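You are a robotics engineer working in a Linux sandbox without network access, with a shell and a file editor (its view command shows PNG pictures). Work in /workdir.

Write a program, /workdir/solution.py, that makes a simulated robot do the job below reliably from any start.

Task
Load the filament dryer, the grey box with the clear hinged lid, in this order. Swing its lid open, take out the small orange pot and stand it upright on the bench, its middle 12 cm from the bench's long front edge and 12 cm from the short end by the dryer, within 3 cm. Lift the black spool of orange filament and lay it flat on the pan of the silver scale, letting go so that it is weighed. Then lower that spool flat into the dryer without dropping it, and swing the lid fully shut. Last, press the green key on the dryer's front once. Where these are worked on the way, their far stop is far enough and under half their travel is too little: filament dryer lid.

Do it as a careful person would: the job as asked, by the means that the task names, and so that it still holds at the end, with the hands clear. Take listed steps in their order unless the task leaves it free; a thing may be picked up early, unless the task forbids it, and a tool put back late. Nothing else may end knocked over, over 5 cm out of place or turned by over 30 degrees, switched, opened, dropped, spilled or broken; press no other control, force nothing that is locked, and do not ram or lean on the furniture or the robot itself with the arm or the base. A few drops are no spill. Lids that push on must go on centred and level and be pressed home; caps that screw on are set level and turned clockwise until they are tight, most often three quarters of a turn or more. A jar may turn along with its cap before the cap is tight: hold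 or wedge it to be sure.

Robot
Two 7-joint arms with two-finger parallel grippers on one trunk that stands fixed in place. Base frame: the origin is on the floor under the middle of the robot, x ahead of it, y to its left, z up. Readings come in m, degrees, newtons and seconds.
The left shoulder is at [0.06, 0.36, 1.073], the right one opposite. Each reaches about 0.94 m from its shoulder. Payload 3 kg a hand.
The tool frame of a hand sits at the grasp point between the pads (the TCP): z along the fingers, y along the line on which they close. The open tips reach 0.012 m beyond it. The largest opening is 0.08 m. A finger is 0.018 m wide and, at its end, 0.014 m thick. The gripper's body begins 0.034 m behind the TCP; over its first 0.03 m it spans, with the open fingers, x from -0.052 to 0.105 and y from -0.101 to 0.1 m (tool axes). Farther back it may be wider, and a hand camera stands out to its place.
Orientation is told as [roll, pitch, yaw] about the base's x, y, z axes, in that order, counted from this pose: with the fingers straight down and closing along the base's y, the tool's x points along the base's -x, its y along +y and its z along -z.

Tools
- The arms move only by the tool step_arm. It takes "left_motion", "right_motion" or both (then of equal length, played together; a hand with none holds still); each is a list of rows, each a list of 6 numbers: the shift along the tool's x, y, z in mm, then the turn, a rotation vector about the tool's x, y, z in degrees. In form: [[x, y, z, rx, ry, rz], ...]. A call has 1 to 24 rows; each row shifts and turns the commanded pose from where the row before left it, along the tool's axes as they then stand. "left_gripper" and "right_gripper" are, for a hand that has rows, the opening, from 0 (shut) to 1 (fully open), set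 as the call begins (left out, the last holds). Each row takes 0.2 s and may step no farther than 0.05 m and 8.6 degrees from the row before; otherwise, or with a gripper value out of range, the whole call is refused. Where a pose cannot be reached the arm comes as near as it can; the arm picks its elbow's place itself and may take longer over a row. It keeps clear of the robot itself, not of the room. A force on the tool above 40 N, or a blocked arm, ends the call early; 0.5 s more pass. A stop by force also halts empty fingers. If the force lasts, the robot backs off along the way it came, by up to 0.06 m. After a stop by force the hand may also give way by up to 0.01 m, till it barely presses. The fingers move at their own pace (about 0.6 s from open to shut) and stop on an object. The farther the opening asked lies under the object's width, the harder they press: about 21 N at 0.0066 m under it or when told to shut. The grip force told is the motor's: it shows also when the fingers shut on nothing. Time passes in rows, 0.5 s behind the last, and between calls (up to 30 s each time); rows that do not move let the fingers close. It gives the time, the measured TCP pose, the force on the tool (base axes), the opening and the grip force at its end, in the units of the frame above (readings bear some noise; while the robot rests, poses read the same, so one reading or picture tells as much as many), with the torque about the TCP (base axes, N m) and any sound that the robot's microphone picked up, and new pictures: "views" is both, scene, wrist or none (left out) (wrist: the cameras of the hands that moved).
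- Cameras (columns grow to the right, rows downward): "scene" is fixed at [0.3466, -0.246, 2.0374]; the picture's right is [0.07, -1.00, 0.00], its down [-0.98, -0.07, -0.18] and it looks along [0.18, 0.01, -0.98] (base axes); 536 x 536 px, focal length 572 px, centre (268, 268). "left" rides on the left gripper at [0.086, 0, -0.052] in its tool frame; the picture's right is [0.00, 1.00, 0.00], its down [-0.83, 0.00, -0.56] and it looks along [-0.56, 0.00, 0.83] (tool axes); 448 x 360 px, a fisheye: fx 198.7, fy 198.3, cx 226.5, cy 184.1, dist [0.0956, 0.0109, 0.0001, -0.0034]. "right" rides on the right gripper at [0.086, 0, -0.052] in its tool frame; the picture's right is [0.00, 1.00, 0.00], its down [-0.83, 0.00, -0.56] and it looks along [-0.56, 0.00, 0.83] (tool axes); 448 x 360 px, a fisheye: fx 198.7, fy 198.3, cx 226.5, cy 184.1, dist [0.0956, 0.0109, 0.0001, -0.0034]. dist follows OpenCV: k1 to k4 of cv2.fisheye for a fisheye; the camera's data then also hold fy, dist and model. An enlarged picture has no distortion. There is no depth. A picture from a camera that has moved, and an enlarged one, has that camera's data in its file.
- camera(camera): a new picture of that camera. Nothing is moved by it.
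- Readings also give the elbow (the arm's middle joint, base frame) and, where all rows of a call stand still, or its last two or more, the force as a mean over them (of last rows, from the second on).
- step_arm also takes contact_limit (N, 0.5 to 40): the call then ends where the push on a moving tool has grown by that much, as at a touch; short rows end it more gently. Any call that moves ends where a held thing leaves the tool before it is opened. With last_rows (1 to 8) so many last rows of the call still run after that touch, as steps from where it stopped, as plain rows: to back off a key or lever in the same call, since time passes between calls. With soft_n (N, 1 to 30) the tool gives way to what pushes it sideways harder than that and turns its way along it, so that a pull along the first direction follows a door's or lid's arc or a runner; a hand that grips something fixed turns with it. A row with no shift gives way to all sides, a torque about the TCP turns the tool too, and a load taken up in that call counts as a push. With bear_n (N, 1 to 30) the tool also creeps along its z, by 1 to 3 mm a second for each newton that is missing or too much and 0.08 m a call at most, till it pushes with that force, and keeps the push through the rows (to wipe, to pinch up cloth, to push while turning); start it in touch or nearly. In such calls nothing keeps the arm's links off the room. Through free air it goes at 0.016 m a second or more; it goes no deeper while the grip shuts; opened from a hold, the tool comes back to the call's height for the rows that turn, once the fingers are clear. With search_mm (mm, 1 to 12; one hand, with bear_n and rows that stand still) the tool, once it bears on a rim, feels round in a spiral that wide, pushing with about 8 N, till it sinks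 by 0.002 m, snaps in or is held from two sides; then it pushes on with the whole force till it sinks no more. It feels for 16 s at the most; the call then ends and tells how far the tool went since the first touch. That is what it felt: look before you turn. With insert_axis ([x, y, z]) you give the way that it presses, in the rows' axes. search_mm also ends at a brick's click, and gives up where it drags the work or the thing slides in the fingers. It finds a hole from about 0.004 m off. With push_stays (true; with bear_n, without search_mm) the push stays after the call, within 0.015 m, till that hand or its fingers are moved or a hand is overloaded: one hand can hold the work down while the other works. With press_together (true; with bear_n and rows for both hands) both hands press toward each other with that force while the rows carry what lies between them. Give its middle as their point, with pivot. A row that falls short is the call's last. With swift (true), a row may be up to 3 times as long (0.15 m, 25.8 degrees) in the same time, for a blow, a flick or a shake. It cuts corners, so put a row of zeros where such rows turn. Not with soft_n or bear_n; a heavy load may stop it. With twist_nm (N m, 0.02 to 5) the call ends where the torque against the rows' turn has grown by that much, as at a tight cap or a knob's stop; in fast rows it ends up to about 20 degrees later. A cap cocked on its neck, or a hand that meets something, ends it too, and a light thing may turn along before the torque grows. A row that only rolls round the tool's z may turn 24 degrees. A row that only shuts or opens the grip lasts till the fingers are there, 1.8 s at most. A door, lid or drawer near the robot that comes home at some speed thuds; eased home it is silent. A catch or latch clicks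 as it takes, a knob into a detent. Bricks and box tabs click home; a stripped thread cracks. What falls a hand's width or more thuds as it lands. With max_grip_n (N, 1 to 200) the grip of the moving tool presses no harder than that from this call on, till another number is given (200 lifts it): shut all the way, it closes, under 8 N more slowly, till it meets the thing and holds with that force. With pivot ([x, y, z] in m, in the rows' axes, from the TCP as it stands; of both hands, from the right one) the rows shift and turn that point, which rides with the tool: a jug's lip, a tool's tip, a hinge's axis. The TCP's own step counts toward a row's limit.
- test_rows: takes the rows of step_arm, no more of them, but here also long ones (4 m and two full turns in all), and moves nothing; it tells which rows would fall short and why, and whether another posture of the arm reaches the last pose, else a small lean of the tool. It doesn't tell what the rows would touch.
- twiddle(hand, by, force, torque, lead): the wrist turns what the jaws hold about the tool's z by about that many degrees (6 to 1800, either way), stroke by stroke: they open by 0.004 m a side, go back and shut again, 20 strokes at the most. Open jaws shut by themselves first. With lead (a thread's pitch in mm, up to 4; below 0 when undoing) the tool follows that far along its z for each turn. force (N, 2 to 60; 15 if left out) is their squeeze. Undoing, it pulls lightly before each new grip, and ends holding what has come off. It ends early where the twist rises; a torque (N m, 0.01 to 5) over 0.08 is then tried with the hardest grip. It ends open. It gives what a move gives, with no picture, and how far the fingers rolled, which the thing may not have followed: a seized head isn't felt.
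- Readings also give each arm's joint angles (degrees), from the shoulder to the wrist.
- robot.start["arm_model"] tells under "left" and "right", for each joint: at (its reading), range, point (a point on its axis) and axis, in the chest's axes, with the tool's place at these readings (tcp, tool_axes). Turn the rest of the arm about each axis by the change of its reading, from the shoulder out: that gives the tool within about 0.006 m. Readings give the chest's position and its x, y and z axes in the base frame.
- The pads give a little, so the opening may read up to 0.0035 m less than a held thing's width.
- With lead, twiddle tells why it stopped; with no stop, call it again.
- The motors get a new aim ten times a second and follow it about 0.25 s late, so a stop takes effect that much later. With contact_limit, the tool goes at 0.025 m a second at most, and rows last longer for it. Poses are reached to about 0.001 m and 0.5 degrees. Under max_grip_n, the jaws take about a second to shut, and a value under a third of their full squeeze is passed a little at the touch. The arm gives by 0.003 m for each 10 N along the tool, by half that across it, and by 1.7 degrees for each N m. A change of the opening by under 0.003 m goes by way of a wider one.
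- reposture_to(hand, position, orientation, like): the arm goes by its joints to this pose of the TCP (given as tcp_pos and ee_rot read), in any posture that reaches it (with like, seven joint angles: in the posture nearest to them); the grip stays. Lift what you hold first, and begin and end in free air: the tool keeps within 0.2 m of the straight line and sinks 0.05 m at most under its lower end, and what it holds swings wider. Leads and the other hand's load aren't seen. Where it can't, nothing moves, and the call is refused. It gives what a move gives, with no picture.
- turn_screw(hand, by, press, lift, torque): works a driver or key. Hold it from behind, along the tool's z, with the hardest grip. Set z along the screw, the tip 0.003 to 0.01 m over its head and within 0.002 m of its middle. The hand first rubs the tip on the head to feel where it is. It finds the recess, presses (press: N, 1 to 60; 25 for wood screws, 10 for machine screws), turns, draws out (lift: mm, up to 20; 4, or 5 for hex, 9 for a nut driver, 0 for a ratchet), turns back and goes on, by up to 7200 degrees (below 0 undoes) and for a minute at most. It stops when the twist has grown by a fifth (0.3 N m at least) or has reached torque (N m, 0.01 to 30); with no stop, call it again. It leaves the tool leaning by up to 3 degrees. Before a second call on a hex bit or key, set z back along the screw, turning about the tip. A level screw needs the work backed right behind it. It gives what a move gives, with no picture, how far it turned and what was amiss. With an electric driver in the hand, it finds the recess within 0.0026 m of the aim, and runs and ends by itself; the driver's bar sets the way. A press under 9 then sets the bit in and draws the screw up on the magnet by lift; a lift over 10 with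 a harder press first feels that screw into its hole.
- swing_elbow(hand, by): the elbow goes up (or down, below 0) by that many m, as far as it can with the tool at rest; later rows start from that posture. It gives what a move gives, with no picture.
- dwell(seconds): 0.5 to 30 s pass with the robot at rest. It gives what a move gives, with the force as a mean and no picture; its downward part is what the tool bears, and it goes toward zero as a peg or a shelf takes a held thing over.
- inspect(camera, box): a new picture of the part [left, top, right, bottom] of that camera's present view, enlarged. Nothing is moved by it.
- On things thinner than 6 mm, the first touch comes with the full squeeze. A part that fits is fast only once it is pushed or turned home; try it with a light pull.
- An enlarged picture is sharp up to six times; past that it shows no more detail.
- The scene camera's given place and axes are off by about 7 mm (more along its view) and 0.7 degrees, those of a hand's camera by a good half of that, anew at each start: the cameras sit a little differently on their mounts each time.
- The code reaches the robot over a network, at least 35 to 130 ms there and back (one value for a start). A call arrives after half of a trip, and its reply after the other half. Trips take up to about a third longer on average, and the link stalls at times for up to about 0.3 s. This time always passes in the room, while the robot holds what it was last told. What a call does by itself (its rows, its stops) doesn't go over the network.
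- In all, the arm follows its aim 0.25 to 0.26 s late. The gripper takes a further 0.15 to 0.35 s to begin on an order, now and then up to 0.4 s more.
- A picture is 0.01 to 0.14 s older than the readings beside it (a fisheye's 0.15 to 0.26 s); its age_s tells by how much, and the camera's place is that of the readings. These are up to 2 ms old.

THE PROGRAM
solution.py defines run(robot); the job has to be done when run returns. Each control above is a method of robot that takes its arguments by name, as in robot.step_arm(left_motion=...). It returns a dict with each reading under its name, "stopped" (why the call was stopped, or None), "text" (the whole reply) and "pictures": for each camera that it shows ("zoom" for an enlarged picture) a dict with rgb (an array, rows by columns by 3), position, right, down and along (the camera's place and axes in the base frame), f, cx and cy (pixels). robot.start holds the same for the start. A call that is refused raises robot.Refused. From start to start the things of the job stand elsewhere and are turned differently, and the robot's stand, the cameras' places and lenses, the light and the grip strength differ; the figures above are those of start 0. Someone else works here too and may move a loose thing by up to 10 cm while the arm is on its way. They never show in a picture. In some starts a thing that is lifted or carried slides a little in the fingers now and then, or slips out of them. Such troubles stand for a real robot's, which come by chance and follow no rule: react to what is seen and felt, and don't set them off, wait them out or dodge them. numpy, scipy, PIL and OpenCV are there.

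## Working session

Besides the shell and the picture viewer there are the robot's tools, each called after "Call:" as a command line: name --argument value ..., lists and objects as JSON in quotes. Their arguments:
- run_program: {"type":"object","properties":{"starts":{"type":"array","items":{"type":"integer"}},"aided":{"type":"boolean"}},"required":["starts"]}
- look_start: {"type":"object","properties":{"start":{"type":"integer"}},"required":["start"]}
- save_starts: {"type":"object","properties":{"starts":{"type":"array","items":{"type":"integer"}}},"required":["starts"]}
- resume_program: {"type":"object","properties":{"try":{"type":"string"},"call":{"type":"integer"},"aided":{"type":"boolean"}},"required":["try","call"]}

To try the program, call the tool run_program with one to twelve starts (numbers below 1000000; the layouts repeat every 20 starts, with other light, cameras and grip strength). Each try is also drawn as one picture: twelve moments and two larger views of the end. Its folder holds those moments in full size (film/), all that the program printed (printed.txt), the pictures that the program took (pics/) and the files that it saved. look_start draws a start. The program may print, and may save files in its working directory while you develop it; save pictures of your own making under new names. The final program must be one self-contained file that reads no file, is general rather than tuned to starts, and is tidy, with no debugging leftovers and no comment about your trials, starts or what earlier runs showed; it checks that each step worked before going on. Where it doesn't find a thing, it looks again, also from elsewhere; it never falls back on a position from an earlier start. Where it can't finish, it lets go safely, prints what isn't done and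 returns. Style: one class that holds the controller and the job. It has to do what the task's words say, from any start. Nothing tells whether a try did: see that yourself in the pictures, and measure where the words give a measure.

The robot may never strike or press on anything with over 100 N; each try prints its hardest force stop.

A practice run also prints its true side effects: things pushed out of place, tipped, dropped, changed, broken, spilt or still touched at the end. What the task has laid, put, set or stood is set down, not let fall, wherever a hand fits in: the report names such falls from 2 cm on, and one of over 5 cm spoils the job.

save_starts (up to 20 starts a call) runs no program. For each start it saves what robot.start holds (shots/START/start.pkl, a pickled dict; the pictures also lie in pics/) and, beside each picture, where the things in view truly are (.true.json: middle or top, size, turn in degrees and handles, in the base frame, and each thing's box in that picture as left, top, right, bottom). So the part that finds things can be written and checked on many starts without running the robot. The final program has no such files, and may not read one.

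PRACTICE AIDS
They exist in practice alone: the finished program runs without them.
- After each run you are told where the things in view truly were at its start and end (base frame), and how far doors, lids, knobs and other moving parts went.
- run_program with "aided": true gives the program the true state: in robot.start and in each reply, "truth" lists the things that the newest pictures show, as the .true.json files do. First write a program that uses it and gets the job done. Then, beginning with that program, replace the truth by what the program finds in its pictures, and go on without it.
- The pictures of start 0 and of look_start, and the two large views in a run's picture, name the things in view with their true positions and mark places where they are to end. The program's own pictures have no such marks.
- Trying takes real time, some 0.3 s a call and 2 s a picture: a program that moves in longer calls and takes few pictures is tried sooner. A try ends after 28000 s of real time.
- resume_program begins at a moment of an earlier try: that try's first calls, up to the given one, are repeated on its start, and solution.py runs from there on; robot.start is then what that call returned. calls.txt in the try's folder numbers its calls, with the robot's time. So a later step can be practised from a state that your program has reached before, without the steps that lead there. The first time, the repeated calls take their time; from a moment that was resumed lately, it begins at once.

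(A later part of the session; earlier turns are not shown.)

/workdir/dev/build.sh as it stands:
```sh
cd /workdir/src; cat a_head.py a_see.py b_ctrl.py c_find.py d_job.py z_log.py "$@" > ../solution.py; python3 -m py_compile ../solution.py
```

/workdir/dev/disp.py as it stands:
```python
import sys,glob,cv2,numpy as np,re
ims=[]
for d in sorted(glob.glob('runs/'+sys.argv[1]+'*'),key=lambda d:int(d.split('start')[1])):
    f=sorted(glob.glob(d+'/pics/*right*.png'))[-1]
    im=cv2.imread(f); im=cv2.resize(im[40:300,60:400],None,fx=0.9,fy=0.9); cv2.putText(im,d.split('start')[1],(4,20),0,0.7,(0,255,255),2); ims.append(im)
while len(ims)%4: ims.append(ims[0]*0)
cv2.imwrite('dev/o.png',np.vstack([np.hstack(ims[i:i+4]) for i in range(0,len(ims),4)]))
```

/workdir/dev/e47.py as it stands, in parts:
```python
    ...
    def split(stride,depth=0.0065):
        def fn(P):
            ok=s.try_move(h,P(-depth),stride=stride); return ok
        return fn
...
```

View /workdir/runs/052_start101/film.png

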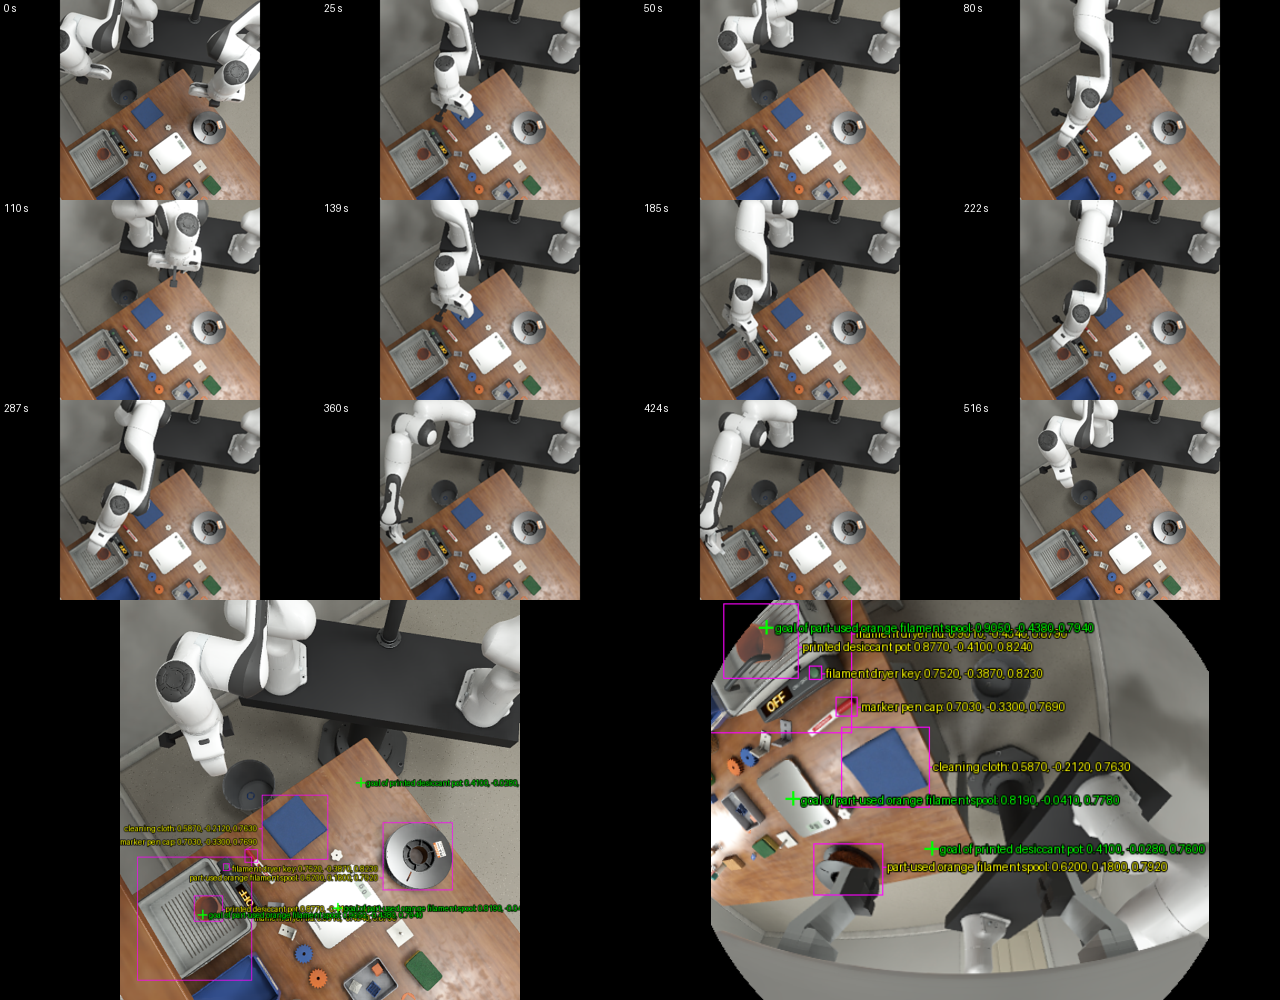

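```bash
cd /workdir; cut -c1-150 runs/052_start101/calls.txt | head -150; ls runs/052_start101/pics/*.png | wc -l; cat dev/mont.py
```

```text
1 6.2 s step_arm
2 7.2 s step_arm
3 11.8 s step_arm
4 11.9 s camera
5 14.7 s step_arm
6 19.3 s step_arm
7 19.4 s camera
8 25.0 s step_arm
9 25.1 s camera
10 34.2 s step_arm
11 34.3 s inspect
12 38.3 s step_arm
13 38.3 s inspect
14 43.9 s step_arm
15 44.0 s inspect
16 46.9 s step_arm
17 46.9 s inspect
18 50.3 s step_arm
19 53.3 s step_arm
20 53.4 s camera
21 56.2 s step_arm
22 60.8 s step_arm
23 60.8 s camera
24 66.5 s step_arm
25 66.5 s camera
26 73.9 s step_arm
27 74.0 s inspect
28 76.9 s step_arm
29 77.0 s inspect
30 79.8 s step_arm
31 83.7 s step_arm
32 85.5 s reposture_to
33 88.5 s step_arm
34 88.5 s camera
35 91.4 s step_arm
36 95.9 s step_arm
37 96.0 s camera
38 101.7 s step_arm
39 101.7 s camera
40 110.4 s step_arm
41 110.5 s inspect
42 114.4 s step_arm
43 114.5 s inspect
44 120.0 s step_arm
45 122.9 s step_arm
46 123.0 s camera
47 125.9 s step_arm
48 131.2 s step_arm
49 132.2 s step_arm
50 132.3 s camera
51 137.9 s step_arm
52 139.5 s step_arm
53 139.6 s camera
54 145.0 s step_arm
55 145.1 s inspect
56 149.0 s step_arm
57 149.1 s inspect
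58 152.9 s step_arm
59 157.5 s step_arm
60 160.5 s step_arm
61 160.8 s camera
62 163.6 s step_arm
63 169.1 s step_arm
64 170.1 s step_arm
65 170.2 s camera
66 175.8 s step_arm
67 177.4 s step_arm
68 177.4 s camera
69 185.5 s step_arm
70 185.5 s inspect
71 191.5 s step_arm
72 191.6 s inspect
73 194.1 s step_arm
74 194.1 s inspect
75 197.8 s step_arm
76 200.8 s step_arm
77 200.9 s camera
78 203.7 s step_arm
79 208.3 s step_arm
80 208.3 s camera
81 213.9 s step_arm
82 214.0 s camera
83 221.7 s step_arm
84 222.4 s step_arm
85 222.5 s inspect
86 227.4 s step_arm
87 227.5 s inspect
88 229.5 s step_arm
89 229.6 s inspect
90 234.1 s step_arm
91 234.2 s camera
92 239.8 s step_arm
93 241.6 s step_arm
94 242.6 s step_arm
95 245.0 s step_arm
96 246.0 s step_arm
97 253.8 s step_arm
98 255.2 s step_arm
99 257.3 s step_arm
100 259.4 s step_arm
101 261.2 s step_arm
102 262.6 s step_arm
103 264.4 s step_arm
104 269.5 s step_arm
105 271.8 s step_arm
106 277.6 s step_arm
107 282.0 s step_arm
108 282.1 s inspect
109 286.6 s step_arm
110 286.7 s camera
111 292.4 s step_arm
112 294.1 s step_arm
113 295.1 s step_arm
114 297.5 s step_arm
115 305.3 s step_arm
116 306.8 s step_arm
117 308.9 s step_arm
118 310.9 s step_arm
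119 312.5 s step_arm
120 313.8 s step_arm
121 315.6 s step_arm
122 320.8 s step_arm
123 323.1 s step_arm
124 328.9 s step_arm
125 333.3 s step_arm
126 333.4 s inspect
127 337.9 s step_arm
128 340.7 s step_arm
129 346.0 s reposture_to
130 349.2 s step_arm
131 349.2 s camera
132 355.0 s step_arm
133 356.8 s step_arm
134 357.7 s step_arm
135 360.1 s step_arm
136 361.1 s step_arm
137 362.1 s step_arm
138 363.0 s step_arm
139 370.8 s step_arm
140 372.2 s step_arm
141 374.2 s step_arm
142 376.1 s step_arm
143 377.9 s step_arm
144 379.3 s step_arm
145 381.1 s step_arm
146 386.7 s step_arm
147 388.9 s step_arm
148 394.8 s step_arm
149 399.2 s step_arm
150 399.3 s inspect
48
import pickle, numpy as np, cv2,sys
for part in range(5):
    ims=[]
    for s in range(part*4,part*4+4):
        d=pickle.load(open(f'shots/{s}/start.pkl','rb'))
        im=np.ascontiguousarray(d['pictures']['scene']['rgb'][:,:,::-1]).copy()
        im=cv2.resize(im,None,fx=1.4,fy=1.4,interpolation=cv2.INTER_CUBIC)
        cv2.putText(im,str(s),(5,25),0,1,(0,255,255),2)
        ims.append(im)
    cv2.imwrite(f'dev/m{part}.png',np.vstack([np.hstack(ims[:2]),np.hstack(ims[2:])]))
```

```bash
cd /workdir; python3 - <<'E'
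import cv2,glob,numpy as np
fs=sorted(glob.glob('runs/052_start101/pics/*.png'))[:30]
ims=[]
for f in fs:
    im=cv2.resize(cv2.imread(f),(256,230),interpolation=cv2.INTER_AREA); cv2.putText(im,f.split('/')[-1][:-4],(3,14),0,.5,(0,255,255),1); ims.append(im)
while len(ims)%6: ims.append(0*ims[0])
cv2.imwrite('dev/o.png',np.vstack([np.hstack(ims[i:i+6]) for i in range(0,len(ims),6)]))
E
```

```text
(no output)
```

View /workdir/dev/o.png

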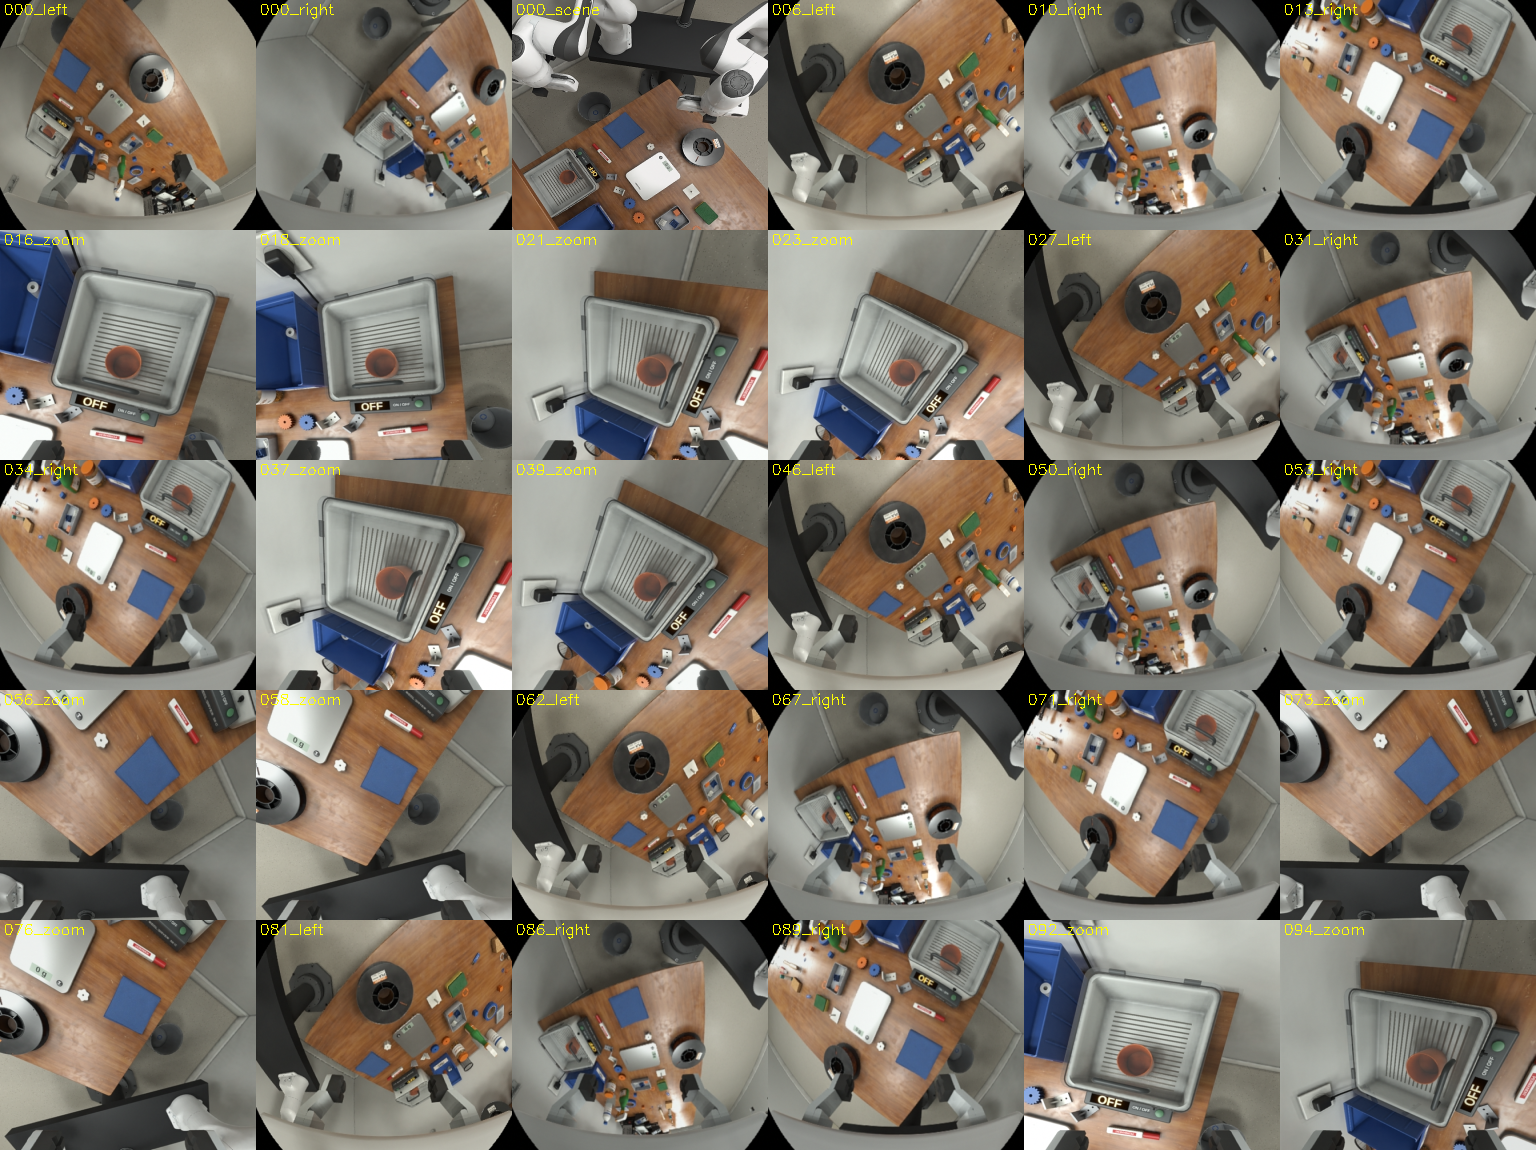

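```bash
cd /workdir; cp solution.py old/solution_052.py; bash dev/build.sh; cat dev/lg.sh dev/o10.py; python3 dev/disp.py 052
```

```text
#!/bin/bash
sed 's/ T=\[[^]]*\]//; s/ step_arm / /; s/>travel>/>/; s/stands_at>//' /workdir/runs/$1/log.txt | cut -c1-${2:-230}
import sys,glob,pickle,numpy as np,cv2
sys.path.insert(0,'/workdir')
import solution as S
def load(d):
    out=[]
    with open(d+'/views.pkl','rb') as f:
        while True:
            try: r=pickle.load(f)
            except EOFError: break
            r[2]['rgb']=cv2.imdecode(r[2]['rgb'],1); out.append(r)
    return out
if __name__=='__main__':
  rng=np.random.default_rng(0)
  res={}
  for d in sorted(glob.glob('runs/036*')):
    for n,name,view,frame,share,frames,t in load(d):
        if not name.endswith('?'): continue
        nm=name[:-1]; O=S.SEARCHES[nm].outlines[0]; fr=frames[nm]
        key=nm+('_pan' if nm=='spool' and fr[0][2]>0.77 else '')
        fs=[]
        for k in range(30):
            dist=rng.uniform(0.008,0.03) if k<15 else rng.uniform(0.03,0.1)
            f2=(fr[0]+dist*S.heading(rng.uniform(0,360)),fr[1])
            seen=S.fit([view],O,[f2],[0.01,0.01])
            moved=np.linalg.norm(seen.frame[0]-f2[0])
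            fs.append(seen.share*(moved<0.006))
        print(d[5:],key,'true %.2f'%share,'shift %.1f'%(1000*np.linalg.norm(frame[0]-fr[0])),'false near %.2f far %.2f'%(max(fs[:15]),max(fs[15:])))
```

View /workdir/dev/o.png

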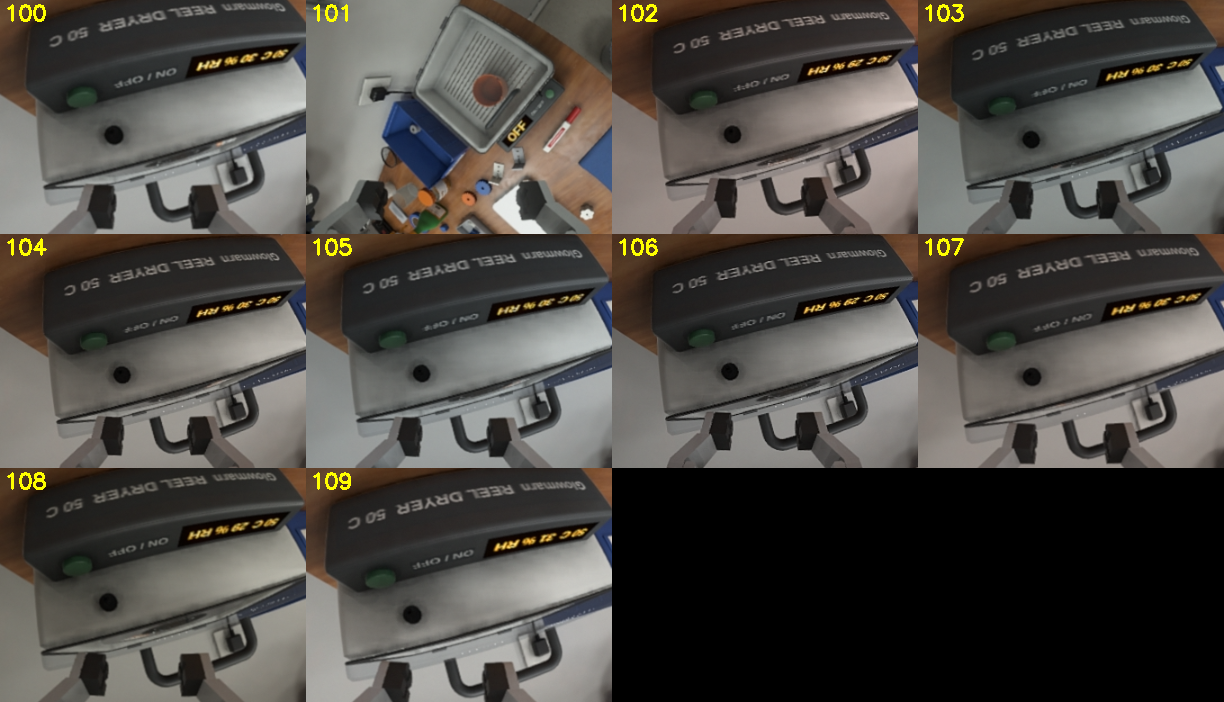

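Call:
run_program --starts '[101,105]' --aided true

```text
start 101: the program ran to its end; ended at 399 s after 152 calls; force stops 0; side effects: none; picture: runs/053_start101/film.png
truly, at the start (base frame, m): filament dryer lid middle [0.901, -0.434, 0.879], turned to -0.0 degrees (shut 0.0, open 100.0); printed desiccant pot middle [0.877, -0.41, 0.824], turned -135.0 degrees; bench front strip top [1.004, 0.552, 0.76], turned -135.0 degrees; part-used orange filament spool middle [0.62, 0.18, 0.792], turned -155.0 degrees; kitchen scale pan top [0.819, -0.041, 0.778], turned -135.0 degrees; filament dryer well top [0.905, -0.438, 0.794], turned -135.0 degrees; filament dryer key middle [0.752, -0.387, 0.823], slid to -0.0 (shut 0.0, open 0.003)
truly, at the end (base frame, m): filament dryer lid middle [0.901, -0.434, 0.879], turned to -0.0 degrees (shut 0.0, open 100.0); printed desiccant pot middle [0.877, -0.41, 0.824], turned -135.0 degrees; bench front strip top [1.004, 0.552, 0.76], turned -135.0 degrees; part-used orange filament spool middle [0.62, 0.18, 0.792], turned -155.0 degrees; kitchen scale pan top [0.819, -0.041, 0.778], turned -135.0 degrees; filament dryer well top [0.905, -0.438, 0.794], turned -135.0 degrees; filament dryer key middle [0.752, -0.387, 0.823], slid to -0.0 (shut 0.0, open 0.003); cleaning cloth middle [0.587, -0.212, 0.763], its own corners [[0.58, -0.104, 0.761], [0.575, -0.109, 0.763], [0.579, -0.111, 0.764], [0.583, -0.111, 0.766]], 27% lying open; marker pen cap middle [0.703, -0.33, 0.769], turned 51.0 degrees
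truly, parts that move: filament dryer lid turns from 0 (shut) to 100 (open) degrees: -0 at the start, -0 to -0 on the way, -0 at the end; filament dryer key slides from 0 (shut) to 3 (open) mm: -0 at the start, -0 to -0 on the way, -0 at the end; kitchen scale tare button slides from 0 (shut) to 2 (open) mm: -0 at the start, -0 to -0 on the way, -0 at the end
Trouble: the dryer was not found.
Trouble: the dryer was not found.
Trouble: the dryer was not found.
Trouble: the dryer was not found.
Trouble: the dryer was not found.
Not done: find the things; open the lid; stand the pot on the bench; weigh the spool; put the spool in the dryer; shut the lid; check the pot; press the key

start 105: the program ran to its end; ended at 377 s after 158 calls; force stops 0; side effects: none; picture: runs/053_start105/film.png
truly, at the start (base frame, m): filament dryer lid middle [0.901, -0.434, 0.879], turned to -0.0 degrees (shut 0.0, open 100.0); printed desiccant pot middle [0.877, -0.41, 0.824], turned -135.0 degrees; bench front strip top [1.004, 0.552, 0.76], turned -135.0 degrees; part-used orange filament spool middle [0.708, 0.274, 0.792], turned -173.0 degrees; kitchen scale pan top [0.819, -0.041, 0.778], turned -135.0 degrees; filament dryer well top [0.905, -0.438, 0.794], turned -135.0 degrees; filament dryer key middle [0.752, -0.387, 0.823], slid to -0.0 (shut 0.0, open 0.003)
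truly, at the end (base frame, m): filament dryer lid middle [0.901, -0.434, 0.879], turned to -0.0 degrees (shut 0.0, open 100.0); printed desiccant pot middle [0.414, -0.028, 0.79], turned -118.0 degrees; bench front strip top [1.004, 0.552, 0.76], turned -135.0 degrees; part-used orange filament spool middle [0.903, -0.441, 0.826], turned 115.0 degrees; kitchen scale pan top [0.819, -0.041, 0.778], turned -135.0 degrees; filament dryer well top [0.905, -0.438, 0.794], turned -135.0 degrees; filament dryer key middle [0.752, -0.387, 0.823], slid to -0.0 (shut 0.0, open 0.003); cleaning cloth middle [0.587, -0.212, 0.763], its own corners [[0.58, -0.104, 0.761], [0.575, -0.109, 0.763], [0.579, -0.111, 0.764], [0.583, -0.111, 0.766]], 27% lying open; marker pen cap middle [0.703, -0.329, 0.769], turned 51.0 degrees
truly, parts that move: filament dryer lid turns from 0 (shut) to 100 (open) degrees: -0 at the start, -0 to 84.6 on the way, -0 at the end; filament dryer key slides from 0 (shut) to 3 (open) mm: -0 at the start, -0 to 3 on the way, -0 at the end; kitchen scale tare button slides from 0 (shut) to 2 (open) mm: -0 at the start, -0 to -0 on the way, -0 at the end
The dryer is loaded and switched on.
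```

```bash
cd /workdir; grep -E '#' runs/053_start101/log.txt | cut -c1-170 | head -50; echo; grep -E '#' runs/053_start105/log.txt | cut -c1-170 | head -12; grep -n -A14 'shut_lid' runs/053_start105/log.txt | head -16 | sed 's/ T=\[[^]]*\]//' | cut -c1-250
```

```text
    # dryer [0.9327, -0.465, 0.7534] yaw -45.07 err [27.7, -27.0, -6.6] tilt None share 0.51
    # dryer [0.9342, -0.4653, 0.7515] yaw -45.04 err [29.2, -27.3, -8.5] tilt None share 0.59
    # dryer [0.8934, -0.4652, 0.7824] yaw -45.15 err [-11.6, -27.2, 22.4] tilt None share 0.67
    # dryer [0.9198, -0.4702, 0.7567] yaw -45.04 err [14.8, -32.2, -3.3] tilt None share 0.63
    # dryer [0.8692, -0.4444, 0.7824] yaw -45.30 err [-35.8, -6.4, 22.4] tilt None share 0.46
    # dryer [0.8699, -0.4465, 0.7824] yaw -45.14 err [-35.1, -8.5, 22.4] tilt None share 0.56
    # dryer [0.865, -0.4447, 0.7824] yaw -44.97 err [-40.0, -6.7, 22.4] tilt None share 0.33
    # dryer [0.8694, -0.4466, 0.7824] yaw -45.12 err [-35.6, -8.6, 22.4] tilt None share 0.62
    # dryer [0.8552, -0.4427, 0.7824] yaw 134.83 err [-49.8, -4.7, 22.4] tilt None share 0.38
    # dryer [0.8664, -0.44, 0.7824] yaw 134.91 err [-38.6, -2.0, 22.4] tilt None share 0.58
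    # dryer [0.8614, -0.4532, 0.7824] yaw 135.03 err [-43.6, -15.2, 22.4] tilt None share 0.62
    # dryer [0.8623, -0.4548, 0.7824] yaw 134.78 err [-42.7, -16.8, 22.4] tilt None share 0.55
    # dryer [0.862, -0.4295, 0.9144] yaw 135.70 err [-43.0, 8.5, 154.4] tilt None share 0.27
    # dryer [0.8672, -0.4361, 0.9105] yaw 135.00 err [-37.8, 1.9, 150.5] tilt None share 0.47
    # dryer [0.8544, -0.4109, 0.9272] yaw 135.42 err [-50.6, 27.1, 167.2] tilt None share 0.34
    # dryer [0.8584, -0.4026, 0.9325] yaw 134.98 err [-46.6, 35.4, 172.5] tilt None share 0.44
    # dryer [0.7044, -0.2117, 0.9321] yaw -135.16 err [-200.6, 226.3, 172.1] tilt None share 0.34
    # dryer [0.6976, -0.2163, 0.9038] yaw -134.95 err [-207.4, 221.7, 143.8] tilt None share 0.38
    # dryer [0.6836, -0.2258, 0.9313] yaw -135.99 err [-221.4, 212.2, 171.3] tilt None share 0.27
    # dryer [0.6801, -0.2352, 0.8928] yaw -135.12 err [-224.9, 202.8, 132.8] tilt None share 0.40
    # dryer [0.9307, -0.4644, 0.7578] yaw -44.98 err [25.7, -26.4, -2.2] tilt None share 0.48
    # dryer [0.9262, -0.4631, 0.7632] yaw -45.17 err [21.2, -25.1, 3.2] tilt None share 0.53
    # dryer [0.8929, -0.4648, 0.7824] yaw -45.04 err [-12.1, -26.8, 22.4] tilt None share 0.60
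    # dryer [0.9134, -0.4656, 0.7603] yaw -45.04 err [8.4, -27.6, 0.3] tilt None share 0.60
    # dryer [0.9325, -0.4651, 0.756] yaw -44.73 err [27.5, -27.1, -4.0] tilt None share 0.49
    # dryer [0.9274, -0.4648, 0.7615] yaw -44.96 err [22.4, -26.8, 1.5] tilt None share 0.57
    # dryer [0.8981, -0.4742, 0.7687] yaw -45.06 err [-6.9, -36.2, 8.7] tilt None share 0.41
    # dryer [0.9133, -0.4655, 0.7613] yaw -45.14 err [8.3, -27.5, 1.3] tilt None share 0.58
    # dryer [0.8717, -0.3683, 0.9396] yaw 133.66 err [-33.3, 69.7, 179.6] tilt None share 0.27
    # dryer [0.8817, -0.378, 0.9407] yaw 132.29 err [-23.3, 60.0, 180.7] tilt None share 0.30
    # dryer [0.8612, -0.3823, 0.9323] yaw 134.98 err [-43.8, 55.7, 172.3] tilt None share 0.36
    # dryer [0.8688, -0.3766, 0.9368] yaw 134.82 err [-36.2, 61.4, 176.8] tilt None share 0.42
    # dryer [0.5817, -0.0706, 0.9373] yaw -45.03 err [-323.3, 367.4, 177.3] tilt None share 0.23
    # dryer [0.5839, -0.07, 0.9403] yaw -44.98 err [-321.1, 368.0, 180.3] tilt None share 0.29
    # dryer [0.505, -0.2746, 0.9378] yaw -45.01 err [-400.0, 163.4, 177.8] tilt None share 0.31
    # dryer [0.5047, -0.2736, 0.9387] yaw -45.02 err [-400.3, 164.4, 178.7] tilt None share 0.34
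    # dryer [0.933, -0.4647, 0.7554] yaw -44.80 err [28.0, -26.7, -4.6] tilt None share 0.47
    # dryer [0.9277, -0.4644, 0.761] yaw -45.02 err [22.7, -26.4, 1.0] tilt None share 0.56
    # dryer [0.8938, -0.4643, 0.7807] yaw -45.14 err [-11.2, -26.3, 20.7] tilt None share 0.49
    # dryer [0.9133, -0.466, 0.7623] yaw -45.18 err [8.3, -28.0, 2.3] tilt None share 0.60
    # dryer [0.9032, -0.4531, 0.7734] yaw 135.08 err [-1.8, -15.1, 13.4] tilt None share 0.46
    # dryer [0.9082, -0.4601, 0.7672] yaw 135.00 err [3.2, -22.1, 7.2] tilt None share 0.66
    # dryer [0.8791, -0.446, 0.7672] yaw 134.64 err [-25.9, -8.0, 7.2] tilt None share 0.41
    # dryer [0.8819, -0.4431, 0.7672] yaw 135.37 err [-23.1, -5.1, 7.2] tilt None share 0.48
    # dryer [0.8884, -0.4445, 0.7672] yaw 134.80 err [-16.6, -6.5, 7.2] tilt None share 0.46
    # dryer [0.888, -0.4477, 0.7672] yaw 134.71 err [-17.0, -9.7, 7.2] tilt None share 0.46
    # dryer [0.8702, -0.4446, 0.7672] yaw 134.86 err [-34.8, -6.6, 7.2] tilt None share 0.52
    # dryer [0.8787, -0.4503, 0.7672] yaw 134.89 err [-26.3, -12.3, 7.2] tilt None share 0.50
    # dryer [0.8736, -0.4514, 0.7672] yaw 134.83 err [-31.4, -13.4, 7.2] tilt None share 0.45
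    # dryer [0.8825, -0.4567, 0.7672] yaw 134.90 err [-22.5, -18.7, 7.2] tilt None share 0.64

    # dryer [0.9034, -0.439, 0.7598] yaw 44.82 err [-1.6, -1.0, -0.2] tilt None share 0.92
    # dryer [0.9034, -0.4374, 0.757] yaw 44.86 err [-1.6, 0.6, -3.0] tilt None share 0.86
    # dryer [0.9052, -0.4366, 0.7598] yaw 44.93 err [0.2, 1.4, -0.2] tilt None share 0.88
    # dryer [0.9062, -0.4356, 0.7598] yaw 45.27 err [1.2, 2.4, -0.2] tilt None share 0.75
    # dryer* [0.905, -0.4384, 0.7605] yaw 44.83 err [-0.0, -0.4, 0.5] tilt None share 0.93
    # turn [0.24, 0.24, 0.08] true None share 0.00
    # bench corner [0.2415, -0.0274, 0.7605] yaw -45.19 share 0.76
    # dryer [0.9051, -0.4386, 0.7605] yaw 44.85 err [0.1, -0.6, 0.5] tilt None share 0.94
    # dryer [0.9054, -0.4386, 0.7605] yaw 44.96 err [0.4, -0.6, 0.5] tilt None share 0.70
    # shut 0 true None share 0.94
    # dryer [0.9045, -0.4392, 0.7605] yaw 44.68 err [-0.5, -1.2, 0.5] tilt None share 0.66
    # dryer [0.9047, -0.4386, 0.7605] yaw 44.88 err [-0.3, -0.6, 0.5] tilt None share 0.83
156:116 shut_lid>reposture reposture_to r t=268.1 p=[0.733, -0.4403, 1.0248] F=[0.6, -0.4, -1.2] w=0.0796/0.0 q=[72, 98, -89, 126, -8, -9, -74] 
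157:117 shut_lid step_arm r t=269.9 p=[0.8372, -0.5463, 1.0394] F=[-0.8, 0.5, -0.2] w=0.0398/0.0 q=[45, 97, -93, 100, -8, -10, -75] 
158:118 shut_lid>snap camera
159-    # lid 84.50716085347072 true 84.6 share 0.85
160:119 shut_lid step_arm r t=270.9 p=[0.8721, -0.5806, 1.0443] F=[0.6, 1.0, -0.2] w=0.0398/0.0 q=[36, 96, -94, 88, -8, -7, -75] 
161:120 shut_lid>settle step_arm r t=271.9 p=[0.873, -0.582, 1.0433] F=[-0.4, -0.5, 0.4] w=0.0398/0.0 q=[36, 96, -94, 88, -8, -6, -75] 
162:121 shut_lid step_arm r t=273.6 p=[0.894, -0.6014, 1.0461] F=[1.1, -0.3, -0.4] w=0.0398/0.2 q=[30, 95, -94, 79, -9, -4, -76] 
163:122 shut_lid>set_fingers step_arm r t=279.1 p=[0.8939, -0.6014, 1.0459] F=[0.1, -0.3, -0.7] w=0.0028/4.1 q=[30, 95, -94, 79, -9, -4, -76] 
164:123 shut_lid>feel_along step_arm r t=283.4 p=[0.833, -0.5407, 1.0123] F=[1.3, 2.4, -0.9] w=0.0028/3.8 q=[47, 99, -86, 88, -78, 35, -4] 
165:124 shut_lid>follow_lid>set_fingers step_arm r t=285.3 p=[0.8325, -0.5414, 1.0122] F=[-1.7, 0.2, -1.3] w=0.0501/0.1 q=[47, 99, -86, 88, -77, 35, -5] 
166:125 shut_lid>follow_lid>feel_along step_arm r t=292.4 p=[0.7954, -0.473, 1.0451] F=[-0.2, 0.0, -1.6] w=0.0507/0.8 q=[58, 71, -84, 102, -89, 10, -102] 
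167:126 shut_lid>follow_lid>feel_along step_arm r t=297.7 p=[0.8574, -0.3898, 1.0076] F=[-0.8, -0.4, -1.2] w=0.0507/0.8 q=[52, 68, -70, 89, -70, 24, -131] 
168:127 shut_lid>follow_lid>set_fingers step_arm r t=299.4 p=[0.8574, -0.3898, 1.0079] F=[0.5, 0.7, -0.2] w=0.0196/0.6 q=[52, 68, -70, 89, -70, 24, -131] 
169:128 shut_lid>follow_lid>feel_along step_arm r t=300.9 p=[0.8598, -0.3926, 1.0087] F=[0.8, -0.2, -1.4] w=0.0197/0.7 q=[48, 59, -63, 89, -65, 21, -144] 
170:129 shut_lid>follow_lid>set_fingers step_arm r t=302.5 p=[0.8598, -0.3925, 1.0092] F=[0.2, -0.2, -0.9] w=0.013/0.2 q=[48, 59, -63, 89, -65, 21, -144] 
171:130 shut_lid>follow_lid>feel_along step_arm r t=304.4 p=[0.8664, -0.3991, 1.0006] F=[-1.9, 0.6, -0.7] w=0.0129/0.5 q=[30, 45, -39, 86, -46, 24, -178] 
```

```bash
cd /workdir; grep -n -A22 reposture runs/052_start105/calls.txt | tail -60 | awk '{printf "%s | ", $0} END {print ""}'; ls runs/052_start105/pics | tail -30 | tr '\n' ' '; cat > dev/e53.py <<'E'

def run(robot):
    print(robot.start['text'])
E
bash dev/build.sh ../dev/e53.py
```

```text
118:118 271.1 s reposture_to | 119-119 272.9 s step_arm | 120-120 272.9 s camera | 121-121 274.1 s step_arm | 122-122 275.0 s step_arm | 123-123 276.8 s step_arm | 124-124 282.9 s step_arm | 125-125 284.9 s step_arm | 126-126 287.0 s step_arm | 127-127 291.0 s step_arm | 128-128 291.0 s inspect | 129-129 295.4 s step_arm | 130-130 295.4 s camera | 131:131 298.5 s reposture_to | 132-132 300.2 s step_arm | 133-133 300.3 s camera | 134-134 301.3 s step_arm | 135-135 302.3 s step_arm | 136-136 303.2 s step_arm | 137-137 304.2 s step_arm | 138-138 305.9 s step_arm | 139-139 310.1 s step_arm | 140-140 314.2 s step_arm | 141-141 316.4 s step_arm | 142-142 323.5 s step_arm | 143-143 328.8 s step_arm | 144-144 330.8 s step_arm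 | 145-145 332.1 s step_arm | 146-146 333.9 s step_arm | 147-147 335.8 s step_arm | 148-148 338.1 s step_arm | 149-149 345.8 s step_arm | 150-150 347.2 s step_arm | 151-151 348.1 s step_arm | 152-152 353.3 s step_arm | 153-153 353.4 s inspect | -- | 174:174 408.1 s reposture_to | 
120_right.json 120_right.png 122_right.json 122_right.png 142_zoom.json 142_zoom.png 144_zoom.json 144_zoom.png 147_right.json 147_right.png 150_right.json 150_right.png 159_zoom.json 159_zoom.png 161_right.json 161_right.png 165_right.json 165_right.png 188_zoom.json 188_zoom.png 190_zoom.json 190_zoom.png 192_zoom.json 192_zoom.png 195_right.json 195_right.png 204_zoom.json 204_zoom.png 208_right.json 208_right.png 
```

Call:
resume_program --try "052_start101" --call 104

```text
start 101: the program ran to its end; ended at 270 s after 0 calls; force stops 0; side effects: none; picture: runs/054_start101/film.png
truly, at the start (base frame, m): filament dryer lid middle [0.901, -0.434, 0.879], turned to -0.0 degrees (shut 0.0, open 100.0); printed desiccant pot middle [0.877, -0.41, 0.824], turned -135.0 degrees; bench front strip top [1.004, 0.552, 0.76], turned -135.0 degrees; part-used orange filament spool middle [0.62, 0.18, 0.792], turned -155.0 degrees; kitchen scale pan top [0.819, -0.041, 0.778], turned -135.0 degrees; filament dryer well top [0.905, -0.438, 0.794], turned -135.0 degrees; filament dryer key middle [0.752, -0.387, 0.823], slid to -0.0 (shut 0.0, open 0.003)
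truly, at the end (base frame, m): filament dryer lid middle [0.901, -0.434, 0.879], turned to -0.0 degrees (shut 0.0, open 100.0); printed desiccant pot middle [0.877, -0.41, 0.824], turned -135.0 degrees; bench front strip top [1.004, 0.552, 0.76], turned -135.0 degrees; part-used orange filament spool middle [0.62, 0.18, 0.792], turned -155.0 degrees; kitchen scale pan top [0.819, -0.041, 0.778], turned -135.0 degrees; filament dryer well top [0.905, -0.438, 0.794], turned -135.0 degrees; filament dryer key middle [0.752, -0.387, 0.823], slid to -0.0 (shut 0.0, open 0.003); filament dryer plug middle [1.151, -0.458, 0.93], turned -135.0 degrees; filament dryer middle [0.891, -0.424, 0.812], turned -135.0 degrees; filament dryer cord middle [1.077, -0.48, 0.791]; parts bin middle [1.11, -0.29, 0.822], turned -135.0 degrees; marker pen cap middle [0.703, -0.33, 0.769], turned 51.0 degrees; marker pen middle [0.737, -0.287, 0.769], turned 51.0 degrees; printed bracket middle [0.845, -0.223, 0.78], turned -84.0 degrees
truly, parts that move: filament dryer lid turns from 0 (shut) to 100 (open) degrees: -0 at the start, -0 to -0 on the way, -0 at the end; filament dryer key slides from 0 (shut) to 3 (open) mm: -0 at the start, -0 to -0 on the way, -0 at the end; kitchen scale tare button slides from 0 (shut) to 2 (open) mm: -0 at the start, -0 to -0 on the way, -0 at the end
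time_s: 269.5
left_tcp_pos: [0.4793, 0.4009, 1.1527]
left_ee_rot: [0.1, 0.0, -114.3]
left_ft_force: [-0.2, -0.4, 0.2]
left_torque: [0.03, -0.02, -0.01]
left_opening: 0.0799
left_finger_force: 0.1
left_joint angles: [16.4, -26.4, -18.7, 131.9, -8.6, 73.4, -112.3]
left_elbow: [0.0011, 0.4047, 1.394]
right_tcp_pos: [0.934, -0.5448, 1.0442]
right_ee_rot: [91.5, 0.0, -45.3]
right_ft_force: [0.3, 0.7, 0.6]
right_torque: [0.0, 0.01, 0.0]
right_opening: 0.0498
right_finger_force: 0.1
right_joint angles: [-21.7, 77.2, -1.5, 25.3, 98.3, 68.0, -14.1]
right_elbow: [0.362, -0.4845, 1.0614]
right hand out of reach, approached as far as the arm can: row 7 (row 7: the arm is stretched; short by 0.005 m and 0.0 degrees)
right joints allow a turn about the tool's z of: [130.0, -190.0]
chest position: [-0.0002, 0.0001, 1.0731]
chest axes: [[1.0, 0.0, 0.0001], [0.0, 1.0, -0.0001], [-0.0001, 0.0001, 1.0]]
```

```bash
cd /workdir; cat > dev/e53.py <<'E'

def run(robot):
    print('\n'.join(l for l in robot.start['text'].split('\n') if not l.startswith(('left','chest'))))
    robot.camera(camera='right')
    r=robot.dwell(seconds=2); print(r['right_opening'], r['right_finger_force'])
E
bash dev/build.sh ../dev/e53.py
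```

```text
(no output)
```

Call:
resume_program --try "052_start105" --call 124

```text
start 105: the program ran to its end; ended at 286 s after 2 calls; force stops 0; side effects: dryer lid is still touched; picture: runs/055_start105/film.png
truly, at the start (base frame, m): filament dryer lid middle [0.901, -0.434, 0.879], turned to -0.0 degrees (shut 0.0, open 100.0); printed desiccant pot middle [0.877, -0.41, 0.824], turned -135.0 degrees; bench front strip top [1.004, 0.552, 0.76], turned -135.0 degrees; part-used orange filament spool middle [0.708, 0.274, 0.792], turned -173.0 degrees; kitchen scale pan top [0.819, -0.041, 0.778], turned -135.0 degrees; filament dryer well top [0.905, -0.438, 0.794], turned -135.0 degrees; filament dryer key middle [0.752, -0.387, 0.823], slid to -0.0 (shut 0.0, open 0.003)
truly, at the end (base frame, m): filament dryer lid middle [0.995, -0.528, 1.0], turned to 84.3 degrees (shut 0.0, open 100.0); printed desiccant pot middle [0.412, -0.028, 0.79], turned -119.0 degrees; bench front strip top [1.004, 0.552, 0.76], turned -135.0 degrees; part-used orange filament spool middle [0.902, -0.44, 0.826], turned 115.0 degrees; kitchen scale pan top [0.819, -0.041, 0.778], turned -135.0 degrees; filament dryer key middle [0.752, -0.387, 0.823], slid to -0.0 (shut 0.0, open 0.003); filament dryer middle [0.891, -0.424, 0.812], turned -135.0 degrees; filament dryer plug middle [1.151, -0.458, 0.93], turned -135.0 degrees; filament dryer cord middle [1.077, -0.48, 0.791]; marker pen cap middle [0.703, -0.329, 0.769], turned 51.0 degrees; marker pen middle [0.737, -0.287, 0.769], turned 51.0 degrees
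truly, parts that move: filament dryer lid turns from 0 (shut) to 100 (open) degrees: -0 at the start, -0 to 84.3 on the way, 84.3 at the end; filament dryer key slides from 0 (shut) to 3 (open) mm: -0 at the start, -0 to -0 on the way, -0 at the end; kitchen scale tare button slides from 0 (shut) to 2 (open) mm: -0 at the start, -0 to -0 on the way, -0 at the end
time_s: 282.9
right_tcp_pos: [0.8923, -0.6004, 1.0456]
right_ee_rot: [-171.5, 87.9, -36.5]
right_ft_force: [0.0, 0.5, 0.3]
right_mean force: [-0.02, -0.01, 0.0]
right_torque: [-0.03, 0.0, 0.01]
right_opening: 0.0128
right_finger_force: 0.2
right_joint angles: [29.8, 95.8, -94.3, 79.9, -7.2, -4.8, -75.8]
right_elbow: [0.3746, -0.2744, 1.0437]
right joints allow a turn about the tool's z of: [220.0, -180.0]
0.0031 3.5
```

```bash
cd /workdir; bash dev/build.sh; cat runs/052_start101/pics/006_left.json; echo; ls -d runs/0[3-5]* | sed 's/runs.//' | awk -F_ '{a[$1]=a[$1]" "substr($2,6)} END{for(k in a) print k":"a[k]}' | sort | tr '\n' ';'; grep -h 'pick_up>set_fingers' runs/050*/log.txt | sed 's/.* w=//; s/ q=.*//' | tr '\n' ' '
```

```text
{"position": [0.5449, 0.3075, 1.1995], "right": [0.9829, 0.0794, 0.166], "down": [-0.0368, -0.7989, 0.6003], "along": [0.1803, -0.5962, -0.7824], "f": 198.7, "cx": 226.5, "cy": 184.1, "fy": 198.3, "dist": [0.0956, 0.0109, 0.0001, -0.0034], "model": "fisheye", "age_s": 0.215}
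030: 0;031: 0;032: 0;033: 0;034: 0;035: 13 14 19 3 5 9;036: 14 21 22 24 26 27 28 30 31 32;037: 5;038: 5;039: 5;040: 5;041: 5;042: 5;043: 5;044: 0 1 10 11 2 4 5 6 7 9;045: 0 1 10 2 5 9;046: 0 1 10 11 2 4 5 6 7 9;047: 1 2 29 3 4 9;048: 1 2 3 5 9;049: 34 49;050: 40 43 45 52 53 55 56 57 58 59;051: 1 13 17 2 6;052: 100 101 102 103 104 105 106 107 108 109;053: 101 105;054: 101;055: 105;0.0351/0.2 0.0273/0.1 0.0276/0.0 0.0341/0.0 0.0259/0.1 0.0268/0.0 0.0329/0.1 0.0252/0.0 0.0243/0.1 0.0335/0.0 0.0262/0.1 0.0264/0.1 0.0359/0.0 0.028/0.1 0.0279/0.1 0.0334/0.1 0.0259/0.1 0.0258/0.1 0.0338/0.0 0.0262/0.0 0.0256/0.0 0.0341/0.2 0.0261/0.1 0.0267/0.0 0.0351/0.2 0.0261/0.1 0.027/0.1 0.0345/0.0 0.0268/0.0 0.0296/0.1 
```

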